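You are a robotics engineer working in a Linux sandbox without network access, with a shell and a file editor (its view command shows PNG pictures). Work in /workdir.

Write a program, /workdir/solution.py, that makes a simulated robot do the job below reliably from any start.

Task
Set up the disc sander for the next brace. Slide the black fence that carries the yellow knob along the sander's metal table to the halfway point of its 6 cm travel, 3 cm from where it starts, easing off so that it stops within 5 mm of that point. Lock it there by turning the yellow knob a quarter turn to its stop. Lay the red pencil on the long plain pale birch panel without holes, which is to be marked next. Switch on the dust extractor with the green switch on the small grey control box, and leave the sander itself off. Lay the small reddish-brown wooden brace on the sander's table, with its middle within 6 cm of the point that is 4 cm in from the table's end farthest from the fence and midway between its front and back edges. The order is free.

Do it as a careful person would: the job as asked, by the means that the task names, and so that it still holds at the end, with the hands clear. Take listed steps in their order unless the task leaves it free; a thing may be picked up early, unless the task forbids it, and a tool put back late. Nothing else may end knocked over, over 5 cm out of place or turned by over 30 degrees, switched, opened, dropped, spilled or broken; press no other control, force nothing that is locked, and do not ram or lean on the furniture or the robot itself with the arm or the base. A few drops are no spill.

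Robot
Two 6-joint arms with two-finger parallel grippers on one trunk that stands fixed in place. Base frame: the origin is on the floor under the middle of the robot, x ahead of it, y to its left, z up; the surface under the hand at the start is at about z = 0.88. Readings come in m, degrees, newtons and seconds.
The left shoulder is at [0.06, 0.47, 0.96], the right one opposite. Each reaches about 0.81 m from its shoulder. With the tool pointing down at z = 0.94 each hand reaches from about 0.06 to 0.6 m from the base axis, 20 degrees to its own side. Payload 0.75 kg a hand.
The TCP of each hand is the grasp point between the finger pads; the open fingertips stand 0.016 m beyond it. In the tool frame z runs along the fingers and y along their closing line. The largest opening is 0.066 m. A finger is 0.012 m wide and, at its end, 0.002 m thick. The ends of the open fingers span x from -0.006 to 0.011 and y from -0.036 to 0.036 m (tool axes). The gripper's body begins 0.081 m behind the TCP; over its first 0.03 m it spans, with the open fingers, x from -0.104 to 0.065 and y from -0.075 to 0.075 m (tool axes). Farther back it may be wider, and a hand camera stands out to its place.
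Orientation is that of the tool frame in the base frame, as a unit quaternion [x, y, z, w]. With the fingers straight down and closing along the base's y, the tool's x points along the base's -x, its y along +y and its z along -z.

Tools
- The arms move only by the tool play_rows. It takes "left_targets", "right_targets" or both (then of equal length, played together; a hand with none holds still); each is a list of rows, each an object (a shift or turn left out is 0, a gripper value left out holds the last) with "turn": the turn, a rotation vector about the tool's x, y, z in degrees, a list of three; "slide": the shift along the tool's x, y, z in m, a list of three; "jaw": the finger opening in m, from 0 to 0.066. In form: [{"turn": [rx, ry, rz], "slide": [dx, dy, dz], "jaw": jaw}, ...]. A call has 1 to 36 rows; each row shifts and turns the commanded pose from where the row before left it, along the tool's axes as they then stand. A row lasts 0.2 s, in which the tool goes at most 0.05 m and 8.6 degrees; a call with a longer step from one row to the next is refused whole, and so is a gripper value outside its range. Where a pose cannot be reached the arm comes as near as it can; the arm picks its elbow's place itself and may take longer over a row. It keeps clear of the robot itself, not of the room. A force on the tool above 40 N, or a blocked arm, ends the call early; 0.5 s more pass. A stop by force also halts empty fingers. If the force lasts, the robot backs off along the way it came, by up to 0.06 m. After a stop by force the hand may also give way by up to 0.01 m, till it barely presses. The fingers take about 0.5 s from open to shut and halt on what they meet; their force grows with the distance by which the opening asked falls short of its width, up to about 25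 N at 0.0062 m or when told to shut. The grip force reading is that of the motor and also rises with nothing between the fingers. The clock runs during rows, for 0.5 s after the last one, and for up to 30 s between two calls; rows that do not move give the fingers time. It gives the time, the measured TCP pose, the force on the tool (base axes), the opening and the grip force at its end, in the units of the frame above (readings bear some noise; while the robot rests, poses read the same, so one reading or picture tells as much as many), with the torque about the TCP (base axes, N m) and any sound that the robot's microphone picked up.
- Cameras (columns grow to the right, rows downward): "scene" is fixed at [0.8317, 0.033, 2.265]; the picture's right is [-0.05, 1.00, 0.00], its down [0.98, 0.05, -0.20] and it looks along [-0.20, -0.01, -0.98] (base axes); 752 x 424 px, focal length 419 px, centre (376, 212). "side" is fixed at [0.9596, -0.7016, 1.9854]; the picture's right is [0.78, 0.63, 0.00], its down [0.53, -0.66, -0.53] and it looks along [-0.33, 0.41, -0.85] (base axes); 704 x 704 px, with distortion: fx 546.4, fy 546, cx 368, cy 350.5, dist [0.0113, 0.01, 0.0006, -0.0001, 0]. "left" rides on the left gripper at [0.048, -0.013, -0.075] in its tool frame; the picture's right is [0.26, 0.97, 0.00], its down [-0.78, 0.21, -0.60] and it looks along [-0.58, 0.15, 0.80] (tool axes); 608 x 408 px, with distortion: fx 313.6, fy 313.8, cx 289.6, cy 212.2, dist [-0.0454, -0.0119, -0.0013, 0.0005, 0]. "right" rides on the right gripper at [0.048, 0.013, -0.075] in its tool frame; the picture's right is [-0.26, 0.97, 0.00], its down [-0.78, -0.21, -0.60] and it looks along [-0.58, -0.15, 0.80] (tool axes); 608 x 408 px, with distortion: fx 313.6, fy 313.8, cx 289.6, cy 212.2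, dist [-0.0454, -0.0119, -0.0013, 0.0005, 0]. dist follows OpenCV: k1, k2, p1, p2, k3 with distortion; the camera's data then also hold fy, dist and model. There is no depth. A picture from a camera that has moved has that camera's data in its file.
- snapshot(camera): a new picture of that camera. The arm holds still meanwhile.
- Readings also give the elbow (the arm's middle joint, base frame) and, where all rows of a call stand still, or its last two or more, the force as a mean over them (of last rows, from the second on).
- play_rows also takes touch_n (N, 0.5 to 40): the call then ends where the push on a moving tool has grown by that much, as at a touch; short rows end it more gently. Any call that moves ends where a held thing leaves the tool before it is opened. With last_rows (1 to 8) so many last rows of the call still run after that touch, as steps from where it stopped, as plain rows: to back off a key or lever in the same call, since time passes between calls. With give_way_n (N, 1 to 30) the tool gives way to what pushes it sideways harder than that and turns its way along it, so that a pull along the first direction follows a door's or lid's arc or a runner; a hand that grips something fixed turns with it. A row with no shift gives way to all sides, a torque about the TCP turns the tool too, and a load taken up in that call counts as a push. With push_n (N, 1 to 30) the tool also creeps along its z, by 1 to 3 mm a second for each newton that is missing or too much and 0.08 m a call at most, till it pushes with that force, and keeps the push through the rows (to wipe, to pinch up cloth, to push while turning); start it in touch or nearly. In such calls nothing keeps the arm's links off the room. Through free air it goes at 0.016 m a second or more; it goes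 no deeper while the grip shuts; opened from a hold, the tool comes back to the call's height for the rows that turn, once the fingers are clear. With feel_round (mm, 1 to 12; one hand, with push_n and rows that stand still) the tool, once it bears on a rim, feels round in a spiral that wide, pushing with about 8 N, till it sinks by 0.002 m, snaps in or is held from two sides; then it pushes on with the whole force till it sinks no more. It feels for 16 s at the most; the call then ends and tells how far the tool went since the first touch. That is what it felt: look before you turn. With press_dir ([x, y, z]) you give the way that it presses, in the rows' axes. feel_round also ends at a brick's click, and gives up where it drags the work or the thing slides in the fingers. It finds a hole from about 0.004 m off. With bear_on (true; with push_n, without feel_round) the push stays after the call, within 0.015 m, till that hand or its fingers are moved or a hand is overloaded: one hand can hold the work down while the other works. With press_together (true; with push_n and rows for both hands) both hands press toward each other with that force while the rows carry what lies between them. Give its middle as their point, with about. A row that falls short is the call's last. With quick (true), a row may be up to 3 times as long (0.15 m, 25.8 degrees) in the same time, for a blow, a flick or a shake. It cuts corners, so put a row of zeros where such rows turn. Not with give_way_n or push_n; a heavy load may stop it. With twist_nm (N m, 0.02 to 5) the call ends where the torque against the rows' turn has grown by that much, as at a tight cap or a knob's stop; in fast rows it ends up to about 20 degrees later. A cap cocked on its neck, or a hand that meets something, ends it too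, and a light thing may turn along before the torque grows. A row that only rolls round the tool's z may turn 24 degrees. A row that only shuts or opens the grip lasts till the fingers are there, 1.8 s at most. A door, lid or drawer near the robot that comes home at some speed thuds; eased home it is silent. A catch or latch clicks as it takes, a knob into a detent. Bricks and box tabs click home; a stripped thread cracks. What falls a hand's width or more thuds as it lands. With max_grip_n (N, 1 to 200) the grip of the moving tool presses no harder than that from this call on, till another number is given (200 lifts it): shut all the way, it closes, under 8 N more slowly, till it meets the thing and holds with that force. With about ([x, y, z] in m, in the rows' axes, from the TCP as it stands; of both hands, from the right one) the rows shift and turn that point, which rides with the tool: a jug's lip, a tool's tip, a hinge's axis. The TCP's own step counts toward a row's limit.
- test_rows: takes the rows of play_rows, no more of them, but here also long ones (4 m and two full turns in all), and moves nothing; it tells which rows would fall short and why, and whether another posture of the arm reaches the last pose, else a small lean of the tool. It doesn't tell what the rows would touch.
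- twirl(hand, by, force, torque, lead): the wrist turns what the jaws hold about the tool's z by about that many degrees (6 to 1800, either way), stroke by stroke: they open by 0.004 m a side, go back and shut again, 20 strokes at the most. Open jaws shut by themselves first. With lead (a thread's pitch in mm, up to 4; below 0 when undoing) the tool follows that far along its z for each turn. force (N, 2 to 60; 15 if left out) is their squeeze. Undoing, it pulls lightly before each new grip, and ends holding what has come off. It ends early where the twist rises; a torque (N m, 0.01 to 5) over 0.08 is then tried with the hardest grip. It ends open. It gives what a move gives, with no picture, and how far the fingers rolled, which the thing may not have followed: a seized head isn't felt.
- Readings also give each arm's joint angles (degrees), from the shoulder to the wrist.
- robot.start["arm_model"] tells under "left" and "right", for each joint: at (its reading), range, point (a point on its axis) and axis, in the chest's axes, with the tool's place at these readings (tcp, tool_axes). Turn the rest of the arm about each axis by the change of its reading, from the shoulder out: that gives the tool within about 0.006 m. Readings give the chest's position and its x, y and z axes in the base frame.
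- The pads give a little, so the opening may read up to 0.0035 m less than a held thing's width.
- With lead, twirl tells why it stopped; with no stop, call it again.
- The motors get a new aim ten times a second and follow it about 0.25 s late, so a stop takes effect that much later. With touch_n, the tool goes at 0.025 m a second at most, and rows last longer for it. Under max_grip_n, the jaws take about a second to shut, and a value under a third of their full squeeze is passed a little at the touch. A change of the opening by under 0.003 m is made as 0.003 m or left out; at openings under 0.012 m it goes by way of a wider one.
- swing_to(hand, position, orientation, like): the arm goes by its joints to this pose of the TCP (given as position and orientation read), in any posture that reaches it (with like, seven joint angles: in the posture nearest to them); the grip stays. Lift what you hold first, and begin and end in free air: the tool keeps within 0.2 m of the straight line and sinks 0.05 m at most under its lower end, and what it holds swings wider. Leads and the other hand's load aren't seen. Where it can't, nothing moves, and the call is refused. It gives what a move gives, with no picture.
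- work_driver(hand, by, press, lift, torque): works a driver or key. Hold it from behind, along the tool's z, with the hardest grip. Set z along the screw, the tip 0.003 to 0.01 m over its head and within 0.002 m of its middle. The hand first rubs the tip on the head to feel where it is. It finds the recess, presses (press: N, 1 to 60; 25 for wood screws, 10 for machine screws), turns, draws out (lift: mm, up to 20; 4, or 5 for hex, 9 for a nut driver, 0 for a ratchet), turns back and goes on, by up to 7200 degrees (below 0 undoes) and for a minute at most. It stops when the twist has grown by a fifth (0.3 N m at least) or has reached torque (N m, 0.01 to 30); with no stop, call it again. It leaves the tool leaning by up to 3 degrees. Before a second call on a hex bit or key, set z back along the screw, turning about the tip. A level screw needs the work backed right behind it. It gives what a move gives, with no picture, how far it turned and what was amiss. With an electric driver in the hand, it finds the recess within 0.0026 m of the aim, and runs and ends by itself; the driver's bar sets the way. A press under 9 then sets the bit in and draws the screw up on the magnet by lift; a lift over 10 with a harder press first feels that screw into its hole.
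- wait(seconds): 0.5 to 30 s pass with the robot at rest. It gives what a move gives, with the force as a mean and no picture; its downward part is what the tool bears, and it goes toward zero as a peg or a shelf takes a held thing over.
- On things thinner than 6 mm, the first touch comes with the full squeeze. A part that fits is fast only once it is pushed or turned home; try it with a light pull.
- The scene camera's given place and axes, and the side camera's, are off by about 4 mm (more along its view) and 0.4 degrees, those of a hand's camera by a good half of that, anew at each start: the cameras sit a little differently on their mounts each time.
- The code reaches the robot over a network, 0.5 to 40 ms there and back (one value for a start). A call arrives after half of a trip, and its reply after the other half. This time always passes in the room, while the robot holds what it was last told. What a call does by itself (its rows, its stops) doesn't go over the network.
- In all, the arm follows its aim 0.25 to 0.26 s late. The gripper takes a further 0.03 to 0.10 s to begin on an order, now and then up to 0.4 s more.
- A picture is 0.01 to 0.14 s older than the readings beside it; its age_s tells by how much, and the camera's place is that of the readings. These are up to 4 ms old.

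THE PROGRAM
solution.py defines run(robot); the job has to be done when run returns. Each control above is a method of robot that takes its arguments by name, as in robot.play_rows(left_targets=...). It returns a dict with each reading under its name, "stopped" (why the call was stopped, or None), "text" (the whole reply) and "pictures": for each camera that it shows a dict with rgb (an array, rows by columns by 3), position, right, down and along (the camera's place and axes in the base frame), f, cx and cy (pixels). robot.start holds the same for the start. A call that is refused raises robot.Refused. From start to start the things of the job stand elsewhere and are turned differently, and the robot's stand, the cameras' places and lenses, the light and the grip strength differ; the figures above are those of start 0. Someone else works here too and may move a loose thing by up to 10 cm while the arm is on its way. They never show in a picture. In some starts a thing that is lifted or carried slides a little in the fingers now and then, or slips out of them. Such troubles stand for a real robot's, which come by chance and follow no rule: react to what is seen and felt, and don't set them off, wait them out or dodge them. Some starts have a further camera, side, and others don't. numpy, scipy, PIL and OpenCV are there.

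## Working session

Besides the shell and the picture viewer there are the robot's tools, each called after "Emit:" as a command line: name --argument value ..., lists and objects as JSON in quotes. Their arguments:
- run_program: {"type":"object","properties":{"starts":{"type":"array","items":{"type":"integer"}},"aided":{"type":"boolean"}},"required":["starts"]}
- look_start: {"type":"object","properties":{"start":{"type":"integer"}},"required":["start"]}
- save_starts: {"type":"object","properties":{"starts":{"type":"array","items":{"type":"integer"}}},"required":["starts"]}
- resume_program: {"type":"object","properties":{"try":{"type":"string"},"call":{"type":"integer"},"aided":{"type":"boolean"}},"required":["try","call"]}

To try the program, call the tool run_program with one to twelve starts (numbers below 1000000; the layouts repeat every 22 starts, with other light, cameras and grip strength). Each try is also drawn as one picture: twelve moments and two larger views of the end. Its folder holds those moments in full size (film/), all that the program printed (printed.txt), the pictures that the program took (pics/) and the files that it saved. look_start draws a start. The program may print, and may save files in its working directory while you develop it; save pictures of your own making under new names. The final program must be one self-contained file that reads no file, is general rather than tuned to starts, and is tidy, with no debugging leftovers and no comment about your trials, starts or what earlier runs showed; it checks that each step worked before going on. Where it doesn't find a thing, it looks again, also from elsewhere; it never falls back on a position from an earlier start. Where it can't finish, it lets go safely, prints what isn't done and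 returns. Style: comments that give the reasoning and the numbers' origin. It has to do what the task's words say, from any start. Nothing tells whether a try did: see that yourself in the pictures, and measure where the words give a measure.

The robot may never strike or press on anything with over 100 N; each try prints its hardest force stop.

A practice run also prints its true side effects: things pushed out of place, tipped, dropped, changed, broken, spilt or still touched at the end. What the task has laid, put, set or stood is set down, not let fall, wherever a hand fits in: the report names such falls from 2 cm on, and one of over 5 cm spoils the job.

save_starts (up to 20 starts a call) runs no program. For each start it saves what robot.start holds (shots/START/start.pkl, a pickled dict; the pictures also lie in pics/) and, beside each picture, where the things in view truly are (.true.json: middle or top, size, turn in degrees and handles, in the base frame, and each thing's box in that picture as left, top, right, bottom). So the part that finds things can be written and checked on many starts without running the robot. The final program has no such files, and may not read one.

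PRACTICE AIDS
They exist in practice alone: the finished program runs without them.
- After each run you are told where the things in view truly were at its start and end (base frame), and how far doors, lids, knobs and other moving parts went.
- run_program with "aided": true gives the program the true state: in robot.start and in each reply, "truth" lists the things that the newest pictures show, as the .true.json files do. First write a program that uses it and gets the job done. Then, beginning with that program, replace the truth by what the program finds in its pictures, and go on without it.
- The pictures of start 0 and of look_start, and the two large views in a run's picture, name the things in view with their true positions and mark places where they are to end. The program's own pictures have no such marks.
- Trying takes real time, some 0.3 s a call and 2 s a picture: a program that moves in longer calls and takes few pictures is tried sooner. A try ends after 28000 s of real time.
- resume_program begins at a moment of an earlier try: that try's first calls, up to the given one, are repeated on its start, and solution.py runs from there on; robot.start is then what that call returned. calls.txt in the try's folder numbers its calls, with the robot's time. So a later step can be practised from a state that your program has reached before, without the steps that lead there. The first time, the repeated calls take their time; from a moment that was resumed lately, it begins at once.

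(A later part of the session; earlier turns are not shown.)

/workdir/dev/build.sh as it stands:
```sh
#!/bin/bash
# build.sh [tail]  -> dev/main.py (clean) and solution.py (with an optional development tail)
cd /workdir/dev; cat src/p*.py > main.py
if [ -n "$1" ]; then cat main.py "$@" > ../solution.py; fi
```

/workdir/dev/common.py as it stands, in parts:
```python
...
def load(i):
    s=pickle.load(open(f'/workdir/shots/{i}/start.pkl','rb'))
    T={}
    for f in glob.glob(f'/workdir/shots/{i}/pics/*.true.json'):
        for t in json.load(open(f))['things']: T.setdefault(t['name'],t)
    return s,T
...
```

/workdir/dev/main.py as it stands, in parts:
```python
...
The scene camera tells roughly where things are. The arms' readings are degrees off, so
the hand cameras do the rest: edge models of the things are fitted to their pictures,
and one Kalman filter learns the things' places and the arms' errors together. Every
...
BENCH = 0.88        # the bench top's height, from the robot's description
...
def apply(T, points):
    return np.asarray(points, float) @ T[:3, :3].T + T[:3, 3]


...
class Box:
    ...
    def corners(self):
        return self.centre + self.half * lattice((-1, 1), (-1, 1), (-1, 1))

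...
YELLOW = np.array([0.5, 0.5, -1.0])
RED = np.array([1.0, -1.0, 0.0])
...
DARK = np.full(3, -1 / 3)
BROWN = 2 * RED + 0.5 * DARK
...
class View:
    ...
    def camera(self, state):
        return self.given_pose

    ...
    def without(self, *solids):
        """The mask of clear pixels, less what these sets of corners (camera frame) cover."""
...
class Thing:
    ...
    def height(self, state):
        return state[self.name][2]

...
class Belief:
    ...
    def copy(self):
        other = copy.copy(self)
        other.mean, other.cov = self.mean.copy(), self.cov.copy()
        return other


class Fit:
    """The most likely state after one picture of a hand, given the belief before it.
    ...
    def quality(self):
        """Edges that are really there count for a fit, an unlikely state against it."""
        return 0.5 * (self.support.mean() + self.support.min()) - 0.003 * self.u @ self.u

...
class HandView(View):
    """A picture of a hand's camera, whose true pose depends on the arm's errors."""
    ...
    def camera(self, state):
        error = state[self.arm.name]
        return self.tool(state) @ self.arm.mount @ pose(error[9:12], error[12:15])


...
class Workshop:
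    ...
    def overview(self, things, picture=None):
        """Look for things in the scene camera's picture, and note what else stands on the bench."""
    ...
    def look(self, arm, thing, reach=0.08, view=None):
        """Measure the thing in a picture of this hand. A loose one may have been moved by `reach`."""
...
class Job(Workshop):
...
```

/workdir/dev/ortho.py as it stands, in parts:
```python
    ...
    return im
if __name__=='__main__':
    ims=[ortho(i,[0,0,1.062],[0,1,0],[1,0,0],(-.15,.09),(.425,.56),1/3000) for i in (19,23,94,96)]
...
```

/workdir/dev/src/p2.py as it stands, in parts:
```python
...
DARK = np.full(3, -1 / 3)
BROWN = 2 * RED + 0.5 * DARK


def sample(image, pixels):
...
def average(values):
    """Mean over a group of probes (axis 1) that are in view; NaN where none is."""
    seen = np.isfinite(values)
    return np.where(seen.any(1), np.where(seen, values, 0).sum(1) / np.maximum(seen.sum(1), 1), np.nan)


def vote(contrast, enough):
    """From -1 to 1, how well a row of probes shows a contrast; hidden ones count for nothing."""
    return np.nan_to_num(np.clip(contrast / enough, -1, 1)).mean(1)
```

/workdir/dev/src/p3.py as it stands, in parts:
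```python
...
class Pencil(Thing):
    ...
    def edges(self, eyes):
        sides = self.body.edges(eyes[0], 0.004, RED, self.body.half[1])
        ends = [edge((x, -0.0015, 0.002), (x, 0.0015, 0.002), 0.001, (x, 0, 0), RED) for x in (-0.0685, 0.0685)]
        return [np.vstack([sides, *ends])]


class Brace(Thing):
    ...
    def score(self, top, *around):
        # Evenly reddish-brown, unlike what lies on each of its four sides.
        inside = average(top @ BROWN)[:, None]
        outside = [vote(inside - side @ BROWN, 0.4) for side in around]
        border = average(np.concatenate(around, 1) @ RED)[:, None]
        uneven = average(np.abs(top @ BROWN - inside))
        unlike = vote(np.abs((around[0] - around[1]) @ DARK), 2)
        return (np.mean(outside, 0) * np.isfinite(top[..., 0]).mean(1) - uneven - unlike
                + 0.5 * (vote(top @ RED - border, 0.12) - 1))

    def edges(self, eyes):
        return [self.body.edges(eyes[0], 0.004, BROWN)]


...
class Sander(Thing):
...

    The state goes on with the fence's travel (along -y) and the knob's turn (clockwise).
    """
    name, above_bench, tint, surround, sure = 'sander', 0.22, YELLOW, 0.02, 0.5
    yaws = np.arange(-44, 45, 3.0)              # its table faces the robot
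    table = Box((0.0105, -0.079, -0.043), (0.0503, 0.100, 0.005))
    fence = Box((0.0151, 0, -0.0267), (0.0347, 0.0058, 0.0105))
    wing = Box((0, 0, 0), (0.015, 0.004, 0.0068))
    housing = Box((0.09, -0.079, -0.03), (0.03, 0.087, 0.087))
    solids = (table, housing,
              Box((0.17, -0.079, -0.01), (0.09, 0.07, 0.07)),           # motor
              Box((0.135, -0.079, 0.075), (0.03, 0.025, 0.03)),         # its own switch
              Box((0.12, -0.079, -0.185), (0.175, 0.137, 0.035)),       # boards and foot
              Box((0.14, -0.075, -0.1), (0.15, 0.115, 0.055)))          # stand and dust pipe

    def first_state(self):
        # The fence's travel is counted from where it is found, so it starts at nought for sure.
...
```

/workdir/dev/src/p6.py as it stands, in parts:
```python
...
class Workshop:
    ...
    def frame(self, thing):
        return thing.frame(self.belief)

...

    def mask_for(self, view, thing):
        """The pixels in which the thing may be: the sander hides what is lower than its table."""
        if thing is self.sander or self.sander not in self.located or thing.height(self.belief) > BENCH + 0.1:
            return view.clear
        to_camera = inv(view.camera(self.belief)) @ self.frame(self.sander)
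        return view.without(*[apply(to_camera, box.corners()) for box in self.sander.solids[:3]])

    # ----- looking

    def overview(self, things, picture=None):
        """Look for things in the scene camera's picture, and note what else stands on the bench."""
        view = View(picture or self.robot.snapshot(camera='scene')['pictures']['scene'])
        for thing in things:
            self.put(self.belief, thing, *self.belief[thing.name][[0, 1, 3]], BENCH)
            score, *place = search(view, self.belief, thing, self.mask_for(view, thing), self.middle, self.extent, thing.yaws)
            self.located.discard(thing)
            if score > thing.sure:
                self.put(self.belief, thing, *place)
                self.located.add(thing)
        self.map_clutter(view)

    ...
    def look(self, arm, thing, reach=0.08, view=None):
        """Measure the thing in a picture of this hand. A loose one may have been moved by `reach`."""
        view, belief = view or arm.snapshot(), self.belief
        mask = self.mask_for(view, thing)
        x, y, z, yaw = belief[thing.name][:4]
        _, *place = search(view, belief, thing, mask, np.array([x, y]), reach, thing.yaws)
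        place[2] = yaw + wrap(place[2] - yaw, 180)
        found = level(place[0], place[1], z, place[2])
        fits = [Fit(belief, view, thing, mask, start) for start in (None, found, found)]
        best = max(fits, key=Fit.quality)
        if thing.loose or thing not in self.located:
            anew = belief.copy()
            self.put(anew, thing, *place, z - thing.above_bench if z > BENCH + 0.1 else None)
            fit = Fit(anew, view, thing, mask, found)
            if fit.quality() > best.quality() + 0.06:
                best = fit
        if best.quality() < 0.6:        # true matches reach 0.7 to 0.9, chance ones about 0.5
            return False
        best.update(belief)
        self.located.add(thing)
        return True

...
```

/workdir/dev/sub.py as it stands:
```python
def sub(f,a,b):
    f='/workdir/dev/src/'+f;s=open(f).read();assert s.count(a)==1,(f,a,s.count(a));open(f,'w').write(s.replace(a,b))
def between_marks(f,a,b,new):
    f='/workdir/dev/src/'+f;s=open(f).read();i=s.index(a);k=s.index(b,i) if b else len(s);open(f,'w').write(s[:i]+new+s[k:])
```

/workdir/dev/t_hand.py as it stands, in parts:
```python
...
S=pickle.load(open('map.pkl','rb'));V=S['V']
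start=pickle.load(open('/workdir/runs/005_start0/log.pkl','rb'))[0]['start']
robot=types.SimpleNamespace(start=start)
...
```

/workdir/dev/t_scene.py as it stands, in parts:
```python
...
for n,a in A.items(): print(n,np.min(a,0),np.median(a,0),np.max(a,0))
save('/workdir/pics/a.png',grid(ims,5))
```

View /workdir/runs/009_start0/fit_014.jpg

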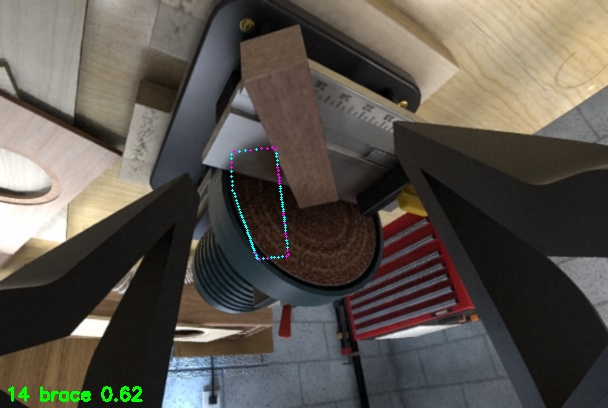

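View /workdir/runs/009_start0/film.png

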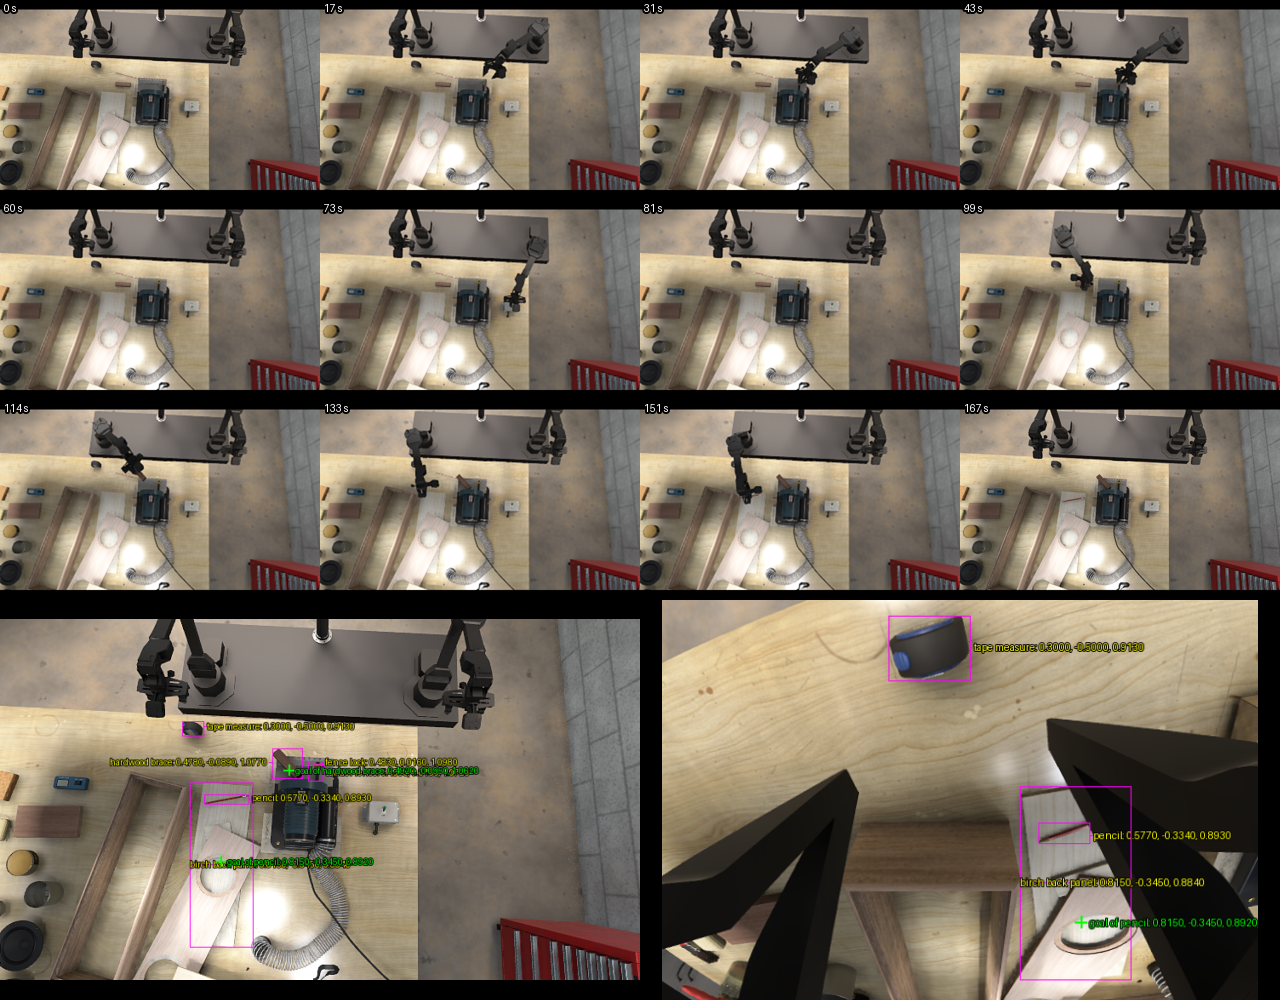

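```bash
cd /workdir/runs/009_start0; cut -c1-190 printed.txt | grep -v '^#' | sed -n 1,95p
```

```text
   7.2 l swing<travel n13 at [ 392.1  127.7 1196.6] lag [ 0.2 -0.1  0.2 -0.7  0.8  0. ] F [ -8.  12. -10.] gap 0.066 
   10.8 l swing<travel n12 at [ 448.7  119.2 1161. ] lag [ 0.4 -0.1  0.1 -0.8  0.6  0.5] F [-9.  7. -5.] gap 0.066 
   17.1 l swing<travel n20 at [ 455.    79.6 1150.3] lag [ 0.2  0.   0.2 -0.7  0.1 -0. ] F [1. 1. 5.] gap 0.066 
   18.5 l swing<travel n2 at [ 463.7   70.7 1135.3] lag [ 0.3  0.   0.1 -0.4  0.9 -0.1] F [-14.  12.  -8.] gap 0.066 
   20.8 l move<take_knob n6 at [ 474.8   60.6 1116.8] lag [ 0.2  0.4 -0.3 -0.3  1.   0.1] F [-16.  12.  -8.] gap 0.0279 
   21.7 l settle<move n2 at [ 475.6   61.1 1120.1] lag [ 0.3  0.4 -0.  -0.5  0.3  0.1] F [-15.  13. -10.] gap 0.0279 
   23.6 l move<take_knob n7 at [ 483.2   53.3 1103.7] lag [ 0.2  0.2 -0.4 -0.4  0.6  0.3] F [-3.  2.  2.] gap 0.0279 
   24.5 l settle<move n2 at [ 482.9   53.5 1105.2] lag [ 0.3  0.3 -0.1 -0.7  0.4  0.4] F [-17.  14. -11.] gap 0.0279 
   25.5 l settle<move n2 at [ 483.1   53.4 1105.5] lag [ 0.3  0.3  0.  -0.9  0.4  0.5] F [-3.  3.  0.] gap 0.0279 
   26.4 l settle<move n2 at [ 483.2   53.3 1106.6] lag [ 0.4  0.2  0.4 -1.1  0.   0.7] F [-16.  13. -10.] gap 0.0279 
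   27.3 l grip<take_knob n1 at [ 483.4   53.4 1106.5] lag [ 0.3  0.3  0.1 -0.8  0.3 -0.6] F [-10.   8.   0.] gap 0.017 
   31.3 l move<slide_fence n17 at [ 483.4   25.1 1106.6] lag [ 0.1 -0.2 -0.  -0.8  0.3 -0.7] F [-19.  19.  -3.] gap 0.0164 
   32.5 l grip<leave_knob n1 at [ 483.8   23.4 1103.8] lag [ 0.2  0.3 -0.3 -0.8  0.4 -0. ] F [-11.   9.  -4.] gap 0.0245 
   34.0 l move<back_off n5 at [ 465.5   39.9 1132.8] lag [ 0.2  2.6 -0.5 -0.7  0.   0.1] F [ 20. -20.  11.] gap 0.0245 
   35.0 l swing<travel n2 at [ 454.5   49.8 1151.5] lag [ 0.5  2.4 -0.5 -0.6  0.3 -0.2] F [ 18. -20.  13.] gap 0.066 
   36.5 l swing<travel n2 at [ 463.3   40.  1134.9] lag [ 0.4 -0.1  0.4 -0.7  0.4  0.2] F [-16.  16. -10.] gap 0.066 
   38.7 l move<take_knob n6 at [ 474.4   29.6 1117.5] lag [ 0.3  0.5 -0.5 -0.6  1.   0.3] F [-15.  14.  -8.] gap 0.0279 
   39.6 l settle<move n2 at [ 475.5   30.3 1117.8] lag [ 0.4  0.6 -0.1 -0.8  0.4  0.1] F [-13.  12.  -8.] gap 0.0279 
   40.6 l settle<move n2 at [ 475.4   31.1 1123.4] lag [ 0.3  0.7 -0.7 -0.7  0.8  0.1] F [-13.  13.  -8.] gap 0.0279 
   42.7 l move<take_knob n8 at [ 483.4   23.  1106.4] lag [ 0.1  0.3 -1.2 -0.5  1.2  0.4] F [ 2. -2.  7.] gap 0.0279 
   43.6 l grip<take_knob n1 at [ 484.    21.4 1104.8] lag [ 0.2  0.2 -0.5 -0.5  0.1 -1.3] F [ 6. -6. 11.] gap 0.0183 
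   50.3 l turn_knob<set_fence n31 at [ 480.6   19.9 1106.3] lag [ 0.4  0.2 -0.8 -0.2  0.7  1.7] F [-16.  12.  -0.] gap 0.0186 
   51.3 l grip<leave_knob n1 at [ 482.4   20.3 1107.2] lag [ 0.3  0.2 -0.9 -0.4  0.4  0.1] F [-5.  4.  3.] gap 0.0239 
   52.8 l move<back_off n5 at [ 463.2   36.6 1136.4] lag [ 0.2  2.6 -0.8 -0.6  0.2  0.1] F [ 19. -18.   9.] gap 0.0236 
   53.9 l swing<travel n3 at [ 461.7   73.2 1140. ] lag [ 0.5  2.5 -0.8 -0.6  0.5 -0.2] F [ 18. -17.  11.] gap 0.0657 
   59.5 l swing<travel n16 at [ 308.2  473.8 1155.6] lag [ 0.5  1.2 -0.8  0.   0.   0.1] F [12. -1.  9.] gap 0.0657 
   63.3 l swing<travel n12 at [ 531.   279.6 1033.7] lag [-0.2 -0.1 -0.  -0.1  0.9  0. ] F [-15.   7.  -5.] gap 0.0657 
   67.6 l swing<travel n13 at [ 543.6  265.7 1036. ] lag [-0.   0.2 -0.4 -0.3  0.6 -0.3] F [-16.   9.  -6.] gap 0.0657 
   69.3 l swing<travel n3 at [ 594.7  264.1 1009.2] lag [ 0.2  0.1 -0.1 -0.4  0.9 -0. ] F [-20.   7.  -5.] gap 0.0657 
   72.1 l move<switch_on n9 at [612.3 263.4 972.7] lag [ 0.2  0.3 -1.1 -0.4  1.2 -0.3] F [-2.  0.  4.] gap 0.0295 
   73.0 l grip<switch_on n1 at [612.9 263.5 972.3] lag [ 0.2  0.4 -1.1 -0.5  1.  -0.2] F [ 8. -3. 10.] gap 0.0102 
   75.5 l switch_on<run n10 at [595.7 263.9 972.1] lag [-0.2  2.5 -0.7  0.3  0.  -0.6] F [ 29. -11.   1.] gap 0.0102  heard: click
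   76.8 l settle<switch_on n2 at [595.6 263.7 972.3] lag [-0.1  2.9 -1.  -0.7 -0.7 -0.2] F [-4.  2. -5.] gap 0.0102 stopped in row 2 (left hand): the force on the tool passed its limit at 40
the left arm was stopped: stopped in row 2 (left hand): the force on the tool passed its limit at 40 N (the readings are from after the stop); the commanded pose is now the measured one
   81.0 l swing<travel n15 at [ 301.6  472.7 1160. ] lag [-0.9 -0.1  0.2  0.6 -0.5 -0.6] F [12. -1.  8.] gap 0.066 
   85.3 r swing<travel n13 at [ 374.9 -131.6 1163. ] lag [ 0.1 -0.2 -0.1 -0.6  0.3  0.3] F [ 1. -1.  7.] gap 0.066 
   92.7 r swing<travel n20 at [ 451.1 -226.3 1057.6] lag [ 0.2  0.2  0.2 -0.2 -0.2 -0.3] F [-18. -12. -11.] gap 0.066 
   93.8 r swing<travel n3 at [ 451.3 -226.9 1004.6] lag [ 0.2  2.  -0.1 -0.4  0.3 -0.1] F [18. 13.  4.] gap 0.066 
   95.8 r swing<travel n3 at [ 447.6 -273.6  990.6] lag [-0.   1.8 -0.8  0.3 -0.  -0.2] F [13.  9.  1.] gap 0.066 
   96.9 r swing<travel n3 at [ 447.5 -274.6  942.2] lag [ 0.1  0.2 -0.9 -0.3  0.8 -0.3] F [2. 3. 6.] gap 0.066 
   99.2 r move<lower n5 at [ 453.3 -273.   921.9] lag [ 0.   0.2 -0.4  0.1  0.8 -0.1] F [-6. -4.  2.] gap 0.0521 
   101.2 r move<lower n7 at [ 453.6 -271.   905.1] lag [-0.1  0.1 -0.6 -0.3  0.6 -0.3] F [0. 0. 4.] gap 0.0521 
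   102.6 r grip<pick n1 at [ 453.7 -270.7  904.6] lag [-0.1  0.1 -0.5 -0.2  0.5 -0.3] F [ 0. -1.  4.] gap 0.0291 
   104.3 r move<carry n6 at [ 445.4 -275.8  931.7] lag [-0.2  2.   0.6 -0.2 -0.5  0. ] F [ 0.  0. -8.] gap 0.0291 
   106.4 r swing<travel n7 at [ 446.1 -275.  1045.2] lag [ 0.1  2.1  0.4 -0.3 -0.2  0.4] F [-1. -0. -9.] gap 0.0291 
   113.7 r swing<travel n32 at [ 444.5 -124.1 1174. ] lag [ 0.2  2.1 -0.3 -0.7  0.7  0.3] F [ 4.  4. -1.] gap 0.0291 
   115.2 r swing<travel n5 at [ 475.3  -98.3 1120.8] lag [ 0.2  0.7 -1.1 -0.6  1.2  0.1] F [-4. -2.  0.] gap 0.0291 
   116.5 r move<lower n4 at [ 480.5  -94.  1104.3] lag [ 0.2  2.3 -0.5 -0.6  0.8  0. ] F [20. 17. 12.] gap 0.0291 
   118.5 r move<lower n7 at [ 480.4  -93.9 1087.3] lag [ 0.2  2.3 -0.5 -0.6  0.8 -0.1] F [20. 18. 11.] gap 0.0291 
   119.4 r grip<carry n1 at [ 480.2  -93.9 1087.4] lag [ 0.1  2.3 -0.6 -0.3  0.9 -0. ] F [19. 16. 10.] gap 0.0462 
   121.1 r move<carry n6 at [ 474.1  -99.9 1119. ] lag [ 0.1  0.2  0.1 -0.4  0.2  0. ] F [-20. -16. -14.] gap 0.0462 
   122.5 r swing<travel n4 at [ 430.2 -141.7 1165.9] lag [ 0.3  2.  -0.8 -0.4  0.5  0.4] F [17. 13. 10.] gap 0.066 
the brace lies off its place
   126.8 r swing<travel n13 at [ 304.3 -476.4 1154.8] lag [-0.2  0.8 -0.2  0.2 -0.3 -0.2] F [10.  0.  7.] gap 0.066 
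   132.5 r swing<travel n17 at [ 548.1 -384.4 1044.8] lag [-0.1  0.1  0.   0.1  0.6 -0.1] F [-19.  -6.  -7.] gap 0.066 
   136.0 r swing<travel n11 at [ 351.8 -333.1 1002.8] lag [-0.   1.2 -0.2 -0.3  0.3  0. ] F [13.  5.  4.] gap 0.066 
   138.6 r swing<travel n5 at [ 362.7 -268.5  931.2] lag [ 0.  -0.6  0.3 -0.4  0.1  0. ] F [2. 1. 6.] gap 0.066 
   141.2 r move<lower n5 at [ 369.8 -264.7  910.6] lag [ 0.1 -0.3  0.7 -0.3  0.2  0.1] F [-8. -5.  2.] gap 0.0279 
   143.1 r move<lower n7 at [ 371.8 -264.3  896.3] lag [-0.  -0.5 -0.3 -0.2  0.5 -0.4] F [ 1.  2. 14.] gap 0.0276 
   144.1 r grip<pick n1 at [ 371.7 -264.   896.3] lag [ 0.1 -0.5 -0.2 -0.3  0.4  0.3] F [ 1.  0. 15.] gap 0.0062 
   145.8 r move<carry n6 at [ 363.9 -269.9  924.9] lag [ 0.1  1.7  0.5 -0.4 -0.3  0. ] F [ -0.   2. -10.] gap 0.0062 
   147.3 r swing<travel n4 at [ 363.3 -271.6  969.1] lag [-0.1  1.5  0.6 -0.1 -0.4 -0.1] F [ 1.  0. -9.] gap 0.0062 
   150.8 r swing<travel n15 at [ 568.2 -346.   985.7] lag [-0.1 -0.3  1.2 -0.  -0.7  0.2] F [-25.  -5.  -8.] gap 0.0062 
   152.1 r swing<travel n4 at [ 570.5 -347.   944. ] lag [-0.3  1.7 -0.8  0.2  0.8 -0. ] F [17.  4.  4.] gap 0.0062 
   153.8 r move<lower n6 at [ 577.4 -343.3  917.3] lag [-0.2  0.1  0.4 -0.2  0.  -0.2] F [-22.  -6.  -3.] gap 0.0062 
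   154.8 r settle<move n2 at [ 577.3 -342.6  920.7] lag [-0.2  0.3 -0.  -0.2  0.2 -0.1] F [-23.  -6.  -4.] gap 0.0062 
   156.7 r move<lower n7 at [ 578.1 -343.8  905.3] lag [-0.1 -0.1 -0.9 -0.   0.9 -0.3] F [14.  4. 17.] gap 0.0062 
   157.6 r grip<carry n1 at [ 579.9 -343.4  905.5] lag [-0.2 -0.1 -0.8 -0.   0.3 -0.2] F [12.  3. 12.] gap 0.0217 
   159.4 r move<carry n6 at [ 570.8 -346.4  934.2] lag [-0.1  2.4  0.4 -0.  -0.1  0.1] F [ 1. -1. -7.] gap 0.022 
   160.7 r swing<travel n4 at [ 555.2 -376.7  999.9] lag [ 0.3  2.5 -0.3 -0.2  0.1  0.1] F [ 8.  2. -3.] gap 0.0657 
   166.9 r swing<travel n17 at [ 300.1 -481.  1156.9] lag [-0.5  0.8 -0.1  0.3 -0.3 -0.6] F [11.  0.  7.] gap 0.0657 
```

```bash
cd /workdir/dev; cat common.py; cat > replay.py <<'EOF'
"""Offline replay of logged looks: from replay import *; job, arm, thing, view, e = setup('009', 14)"""
import glob, pickle, sys, importlib
sys.path.insert(0, '/workdir/dev')
import main as M
from main import *
np.set_printoptions(suppress=True, linewidth=200, precision=2)
class Fake:
    class Refused(Exception): pass
    def __init__(self, start): self.start = start
_cache = {}
def load_run(run):
    if run not in _cache:
        d = glob.glob(f'/workdir/runs/{run}_*')[0]
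        L = pickle.load(open(d + '/log.pkl', 'rb')); job = Job(Fake(L['start']))
        job.overview(job.things, L['start']['pictures']['scene'])
        _cache[run] = (L, job)
    return _cache[run]
def setup(run, n):
    L, job = load_run(run); e = next(x for x in L['log'] if x['n'] == n)
    b = job.belief
    for name, i in e['slots'].items():      # slots may have grown since the log was made
        k = b.slots[name][:len(i)]; b.mean[k] = e['mean'][i]
    old = np.concatenate(list(e['slots'].values())); new = np.concatenate([b.slots[n_][:len(i)] for n_, i in e['slots'].items()])
    b.cov[new] = 0; b.cov[:, new] = 0; b.cov[np.ix_(new, new)] = e['cov'][np.ix_(old, old)]
    job.located = {t for t in job.things if t.name in e['located']}
    arm = next(a for a in job.arms if a.name == e['arm']); thing = next(t for t in job.things if t.name == e['thing'])
    return job, arm, thing, HandView(e['pic'], arm, e['gap']), e
FITS = []
_i = Fit.__init__
def _init(self, *a, **k):
    _i(self, *a, **k); FITS.append(self)
Fit.__init__ = _init
def draw(f, label=''):
    im = f.view.rgb.astype(np.uint8).copy(); im[f.mask < .5] = im[f.mask < .5] * .6
    if hasattr(f, 'hits') and len(f.hits) == len(f.pixels):
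        for p, h in zip(f.pixels, f.hits): cv2.circle(im, tuple(map(int, np.round(p))), 1, (0, 255, 255) if h > .5 else (255, 0, 255), -1)
    cv2.putText(im, f"{label} {f.quality():.2f}", (5, 400), 0, .6, (0, 255, 0), 2)
    return im
def sheet(ims, cols=2, path='/workdir/pics/a.png', scale=1):
    ims = list(ims) + [np.zeros_like(ims[0])] * (-len(ims) % cols)
    im = np.vstack([np.hstack(ims[i:i + cols]) for i in range(0, len(ims), cols)])
    cv2.imwrite(path, cv2.resize(im, None, fx=scale, fy=scale, interpolation=cv2.INTER_AREA)[..., ::-1])
def relook(run, n):
    job, arm, thing, view, e = setup(run, n); FITS.clear()
    ok = job.look(arm, thing, e['reach'], view); v = job.belief[thing.name]
    print(run, n, thing.name, ok, np.array([f.quality() for f in FITS]), (v[:3] * 1e3).round(1), v[3:].round(3))
    return draw(max(FITS, key=Fit.quality), f'{run} #{n}')
if __name__ == '__main__':
    sheet([relook(*((a.split(':')[0], int(a.split(':')[1])))) for a in sys.argv[1:]])
EOF
python - <<'EOF'
from replay import *
job, arm, thing, view, e = setup('009', 14); FITS.clear()
job.look(arm, thing, e['reach'], view)
sheet([draw(f) for f in FITS])
import pickle
L,_=load_run('009'); print([k for k in L['start']])
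EOF
```

```text
import pickle,json,glob,numpy as np,cv2
def load(i):
    s=pickle.load(open(f'/workdir/shots/{i}/start.pkl','rb'))
    T={}
    for f in glob.glob(f'/workdir/shots/{i}/pics/*.true.json'):
        for t in json.load(open(f))['things']: T.setdefault(t['name'],t)
    return s,T
def save(p,rgb): cv2.imwrite(p,cv2.cvtColor(np.ascontiguousarray(rgb),cv2.COLOR_RGB2BGR))
def grid(ims,n):
    h=max(i.shape[0] for i in ims); w=max(i.shape[1] for i in ims)
    ims=[np.pad(i,((0,h-i.shape[0]),(0,w-i.shape[1]),(0,0))) for i in ims]
    while len(ims)%n: ims.append(np.zeros_like(ims[0]))
    return np.vstack([np.hstack(ims[k:k+n]) for k in range(0,len(ims),n)])
['stopped', 'text', 'clock', 'left_position', 'left_orientation', 'left_force', 'left_wrist_torque', 'left_finger_gap', 'left_grip_force', 'left_joint angles', 'left_elbow', 'right_position', 'right_orientation', 'right_force', 'right_wrist_torque', 'right_finger_gap', 'right_grip_force', 'right_joint angles', 'right_elbow', 'chest position', 'chest axes', 'truth', 'pictures', 'arm_model']
```

View /workdir/pics/a.png

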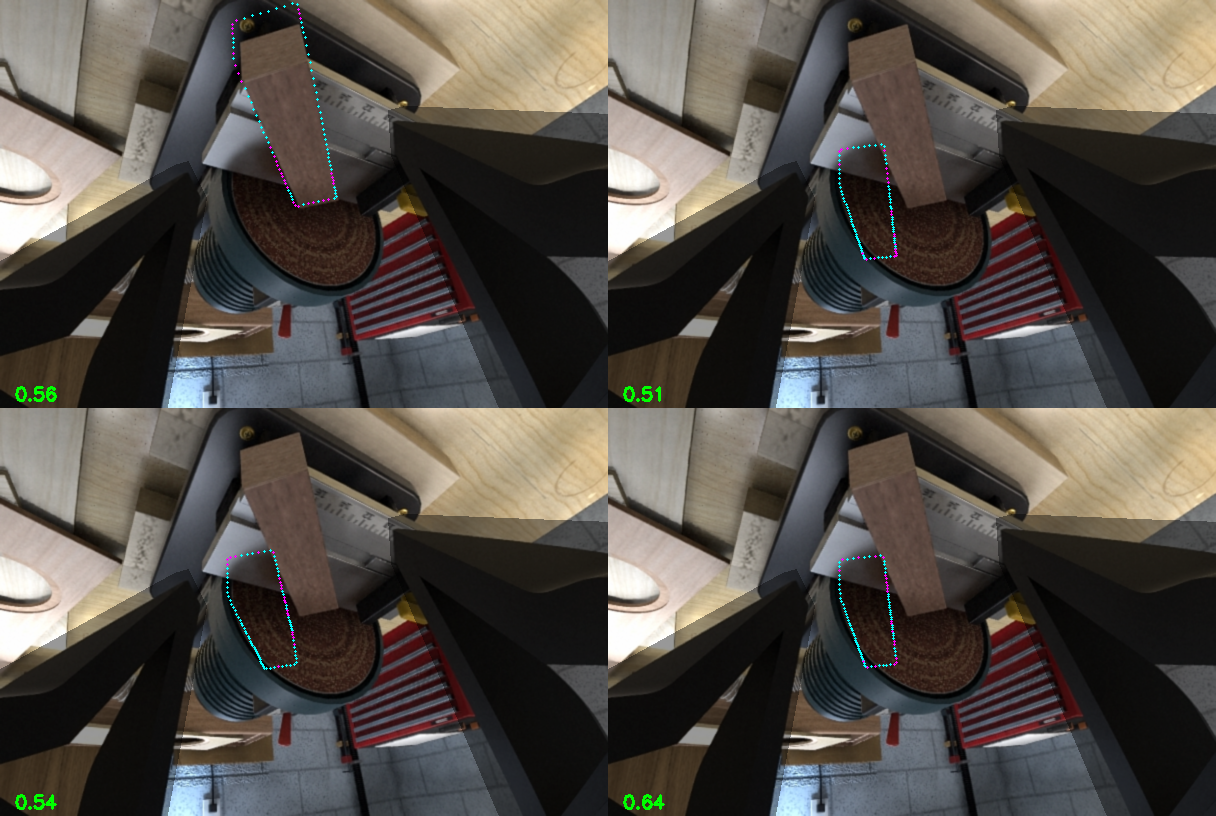

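```bash
cd /workdir/dev; python - <<'EOF'
from sub import *
between_marks('p6.py','    def mask_for(self','    # ----- looking','''    def mask_for(self, view, thing, height):
        """The pixels in which to look for a thing at this height.

        The sander's table hides what is lower, and its disc is as brown as the brace.
        """
        if thing is self.sander or self.sander not in self.located:
            return view.clear
        to_camera = inv(view.camera(self.belief)) @ self.frame(self.sander)
        boxes = self.sander.solids[int(height > BENCH + 0.1):3]
        return view.without(*[apply(to_camera, box.corners()) for box in boxes])

''')
sub('p6.py',"self.mask_for(view, thing), self.middle","self.mask_for(view, thing, BENCH), self.middle")
sub('p6.py',"""        mask = self.mask_for(view, thing)
        x, y, z, yaw = belief[thing.name][:4]
""","""        x, y, z, yaw = belief[thing.name][:4]
        mask = self.mask_for(view, thing, z)
""")
EOF
./build.sh; python - <<'EOF'
from replay import *
job, arm, thing, view, e = setup('009', 14); FITS.clear()
job.look(arm, thing, e['reach'], view); print(job.belief['brace'])
sheet([draw(f) for f in FITS])
EOF
```

```text
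[ 0.48 -0.1   1.08 44.08]
```

View /workdir/pics/a.png

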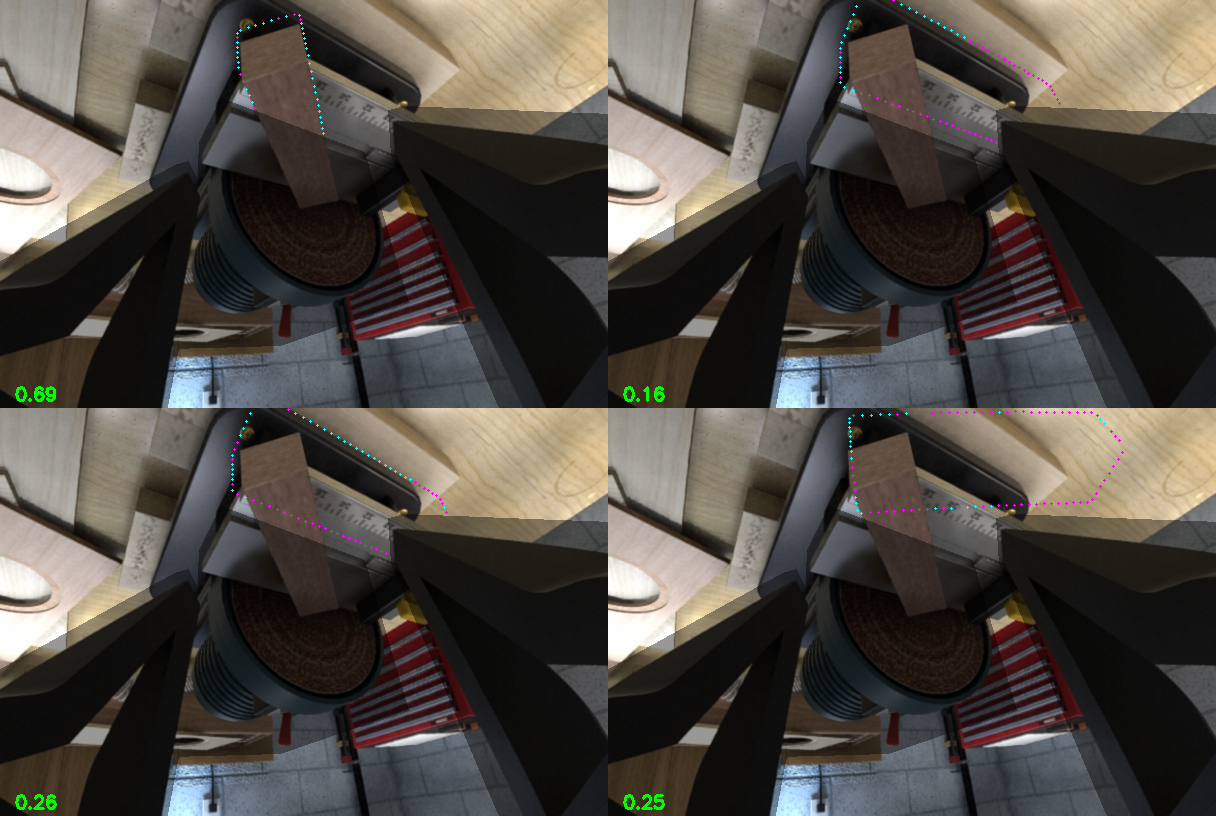

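```bash
cd /workdir/dev; cat t_scene.py; python - <<'EOF'
from replay import *
job, arm, thing, view, e = setup('009', 14)
for name,(u,v) in dict(top=(295,130),end=(270,50),side=(250,90),foot=(270,20),foot2=(210,90),gap=(320,52),table=(350,125),table_shade=(260,150),disc=(300,240),bench=(480,60),board=(400,35)).items():
    c=view.rgb[v-2:v+3,u-2:u+3].mean((0,1)); l=np.log(c+10); print(name,c.round(), 'RED %.2f YEL %.2f DARK %.2f BROWN %.2f'%(l@RED,l@YELLOW,l@DARK,l@BROWN))
EOF
```

```text
import sys,time,types
from main import *
import main
from common import *
np.set_printoptions(suppress=True,linewidth=200,precision=2)
ids=[int(a) for a in sys.argv[1:]] or range(40)
_s=main.search;R={}
def srch(view,state,thing,*a):
    R[thing.name]=b=_s(view,state,thing,*a);return b
main.search=srch;A={};ims=[]
for i in ids:
    s,T=load(i);dy=T['fence lock']['centre'][1]-.049
    job=Job(types.SimpleNamespace(start=s));job.overview(job.things,s['pictures']['scene'])
    for n,true in [('sander',[.483,.049+dy,0]),('control box',[.6,.27+dy,0]),('panel',[.576,-.345+dy,-1]),('brace',T['hardwood brace']['centre'][:2]+[T['hardwood brace']['yaw']]),('pencil',T['pencil']['centre'][:2]+[T['pencil']['yaw']])]:
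        b=R[n];e=norm(b[1:3]-true[:2])*1e3;a=abs(wrap(b[3]-true[2],180));A.setdefault(n,[]).append((b[0],e,a))
        if e>30 or a>12 or b[0]<.4: print(i,n,b,true,flush=True)
    ims.append(np.dstack([np.clip(job.clutter*20000,0,255).astype(np.uint8)]*3))
for n,a in A.items(): print(n,np.min(a,0),np.median(a,0),np.max(a,0))
save('/workdir/pics/a.png',grid(ims,5))
top [98. 78. 70.] RED 0.20 YEL 0.20 DARK -4.52 BROWN -1.85
end [103.  84.  69.] RED 0.19 YEL 0.27 DARK -4.55 BROWN -1.90
side [99. 80. 74.] RED 0.19 YEL 0.17 DARK -4.54 BROWN -1.89
foot [ 9.  9. 10.] RED 0.03 YEL -0.05 DARK -2.96 BROWN -1.43
foot2 [ 89.  93. 102.] RED -0.04 YEL -0.10 DARK -4.65 BROWN -2.40
gap [20. 18. 18.] RED 0.07 YEL 0.04 DARK -3.35 BROWN -1.54
table [96. 94. 95.] RED 0.01 YEL 0.00 DARK -4.65 BROWN -2.30
table_shade [50. 43. 40.] RED 0.12 YEL 0.13 DARK -3.99 BROWN -1.75
disc [48. 30. 23.] RED 0.38 YEL 0.36 DARK -3.75 BROWN -1.11
bench [191. 174. 142.] RED 0.09 YEL 0.23 DARK -5.18 BROWN -2.41
board [171. 156. 135.] RED 0.09 YEL 0.18 DARK -5.09 BROWN -2.37
```

```bash
cd /workdir/dev; python - <<'EOF'
from sub import *
sub('p6.py',"""        boxes = self.sander.solids[int(height > BENCH + 0.1):3]
""","""        boxes = [self.sander.disc] if height > BENCH + 0.1 else self.sander.solids[:3]
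""")
sub('p3.py',"""    housing = Box((0.09""","""    disc = Box((0.065, -0.079, 0.005), (0.001, 0.078, 0.043))
    housing = Box((0.09""")
sub('p3.py',"""        outside = [vote(inside - side @ BROWN, 0.4) for side in around]
""","""        redness = average(top @ RED)[:, None]       # all that tells it from something black
        outside = [vote(np.maximum(inside - side @ BROWN, 3 * (redness - side @ RED)), 0.4) for side in around]
""")
sub('p3.py',"self.body.edges(eyes[0], 0.004, BROWN)","self.body.edges(eyes[0], 0.004, ANY_COLOUR)")
sub('p2.py',"BROWN = 2 * RED + 0.5 * DARK\n","BROWN = 2 * RED + 0.5 * DARK\nANY_COLOUR = np.zeros(3)\n")
EOF
./build.sh; python - <<'EOF'
from replay import *
job, arm, thing, view, e = setup('009', 14); FITS.clear()
job.look(arm, thing, e['reach'], view); print(job.belief['brace'])
ims=[draw(f) for f in FITS]
sheet(ims+[relook('009',12),relook('009',13)],3,scale=.75)
EOF
cp ../pics/a.png ../pics/b.png; time python t_scene.py
```

```text
[ 0.48 -0.09  1.08 45.03]
009 12 brace True [0.83 0.69 0.69 0.68] [ 452.4 -271.2  895. ] [-89.75]
009 13 brace True [0.89 0.89 0.89 0.67] [ 453.4 -272.3  895.1] [-90.22]
7 control box [  1.08   0.59   0.22 -13.6 ] [0.6, 0.22000000000000003, 0]
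7 pencil [ 0.13  0.29 -0.36 84.93] [0.301, -0.354, -95.0]
12 control box [  0.53   0.6    0.28 -12.8 ] [0.6, 0.27, 0]
23 control box [  0.93   0.6    0.27 -18.13] [0.6, 0.27, 0]
35 pencil [  0.38   0.26  -0.14 -82.27] [0.252, -0.135, -82.0]
sander [1.05 1.2  0.4 ] [1.1  7.38 1.8 ] [ 1.17 15.67  4.53]
control box [0.53 1.05 0.  ] [1.1  6.19 2.  ] [ 1.22 18.15 18.13]
panel [0.72 0.33 0.07] [0.93 9.1  0.6 ] [ 0.94 21.77  2.73]
brace [0.73 0.7  0.  ] [0.81 7.99 1.  ] [ 0.93 19.87  6.36]
pencil [0.13 1.8  0.  ] [0.86 9.6  0.4 ] [ 1.09 27.28  2.67]
real	2m36.389s
user	3m1.547s
sys	0m5.380s
```

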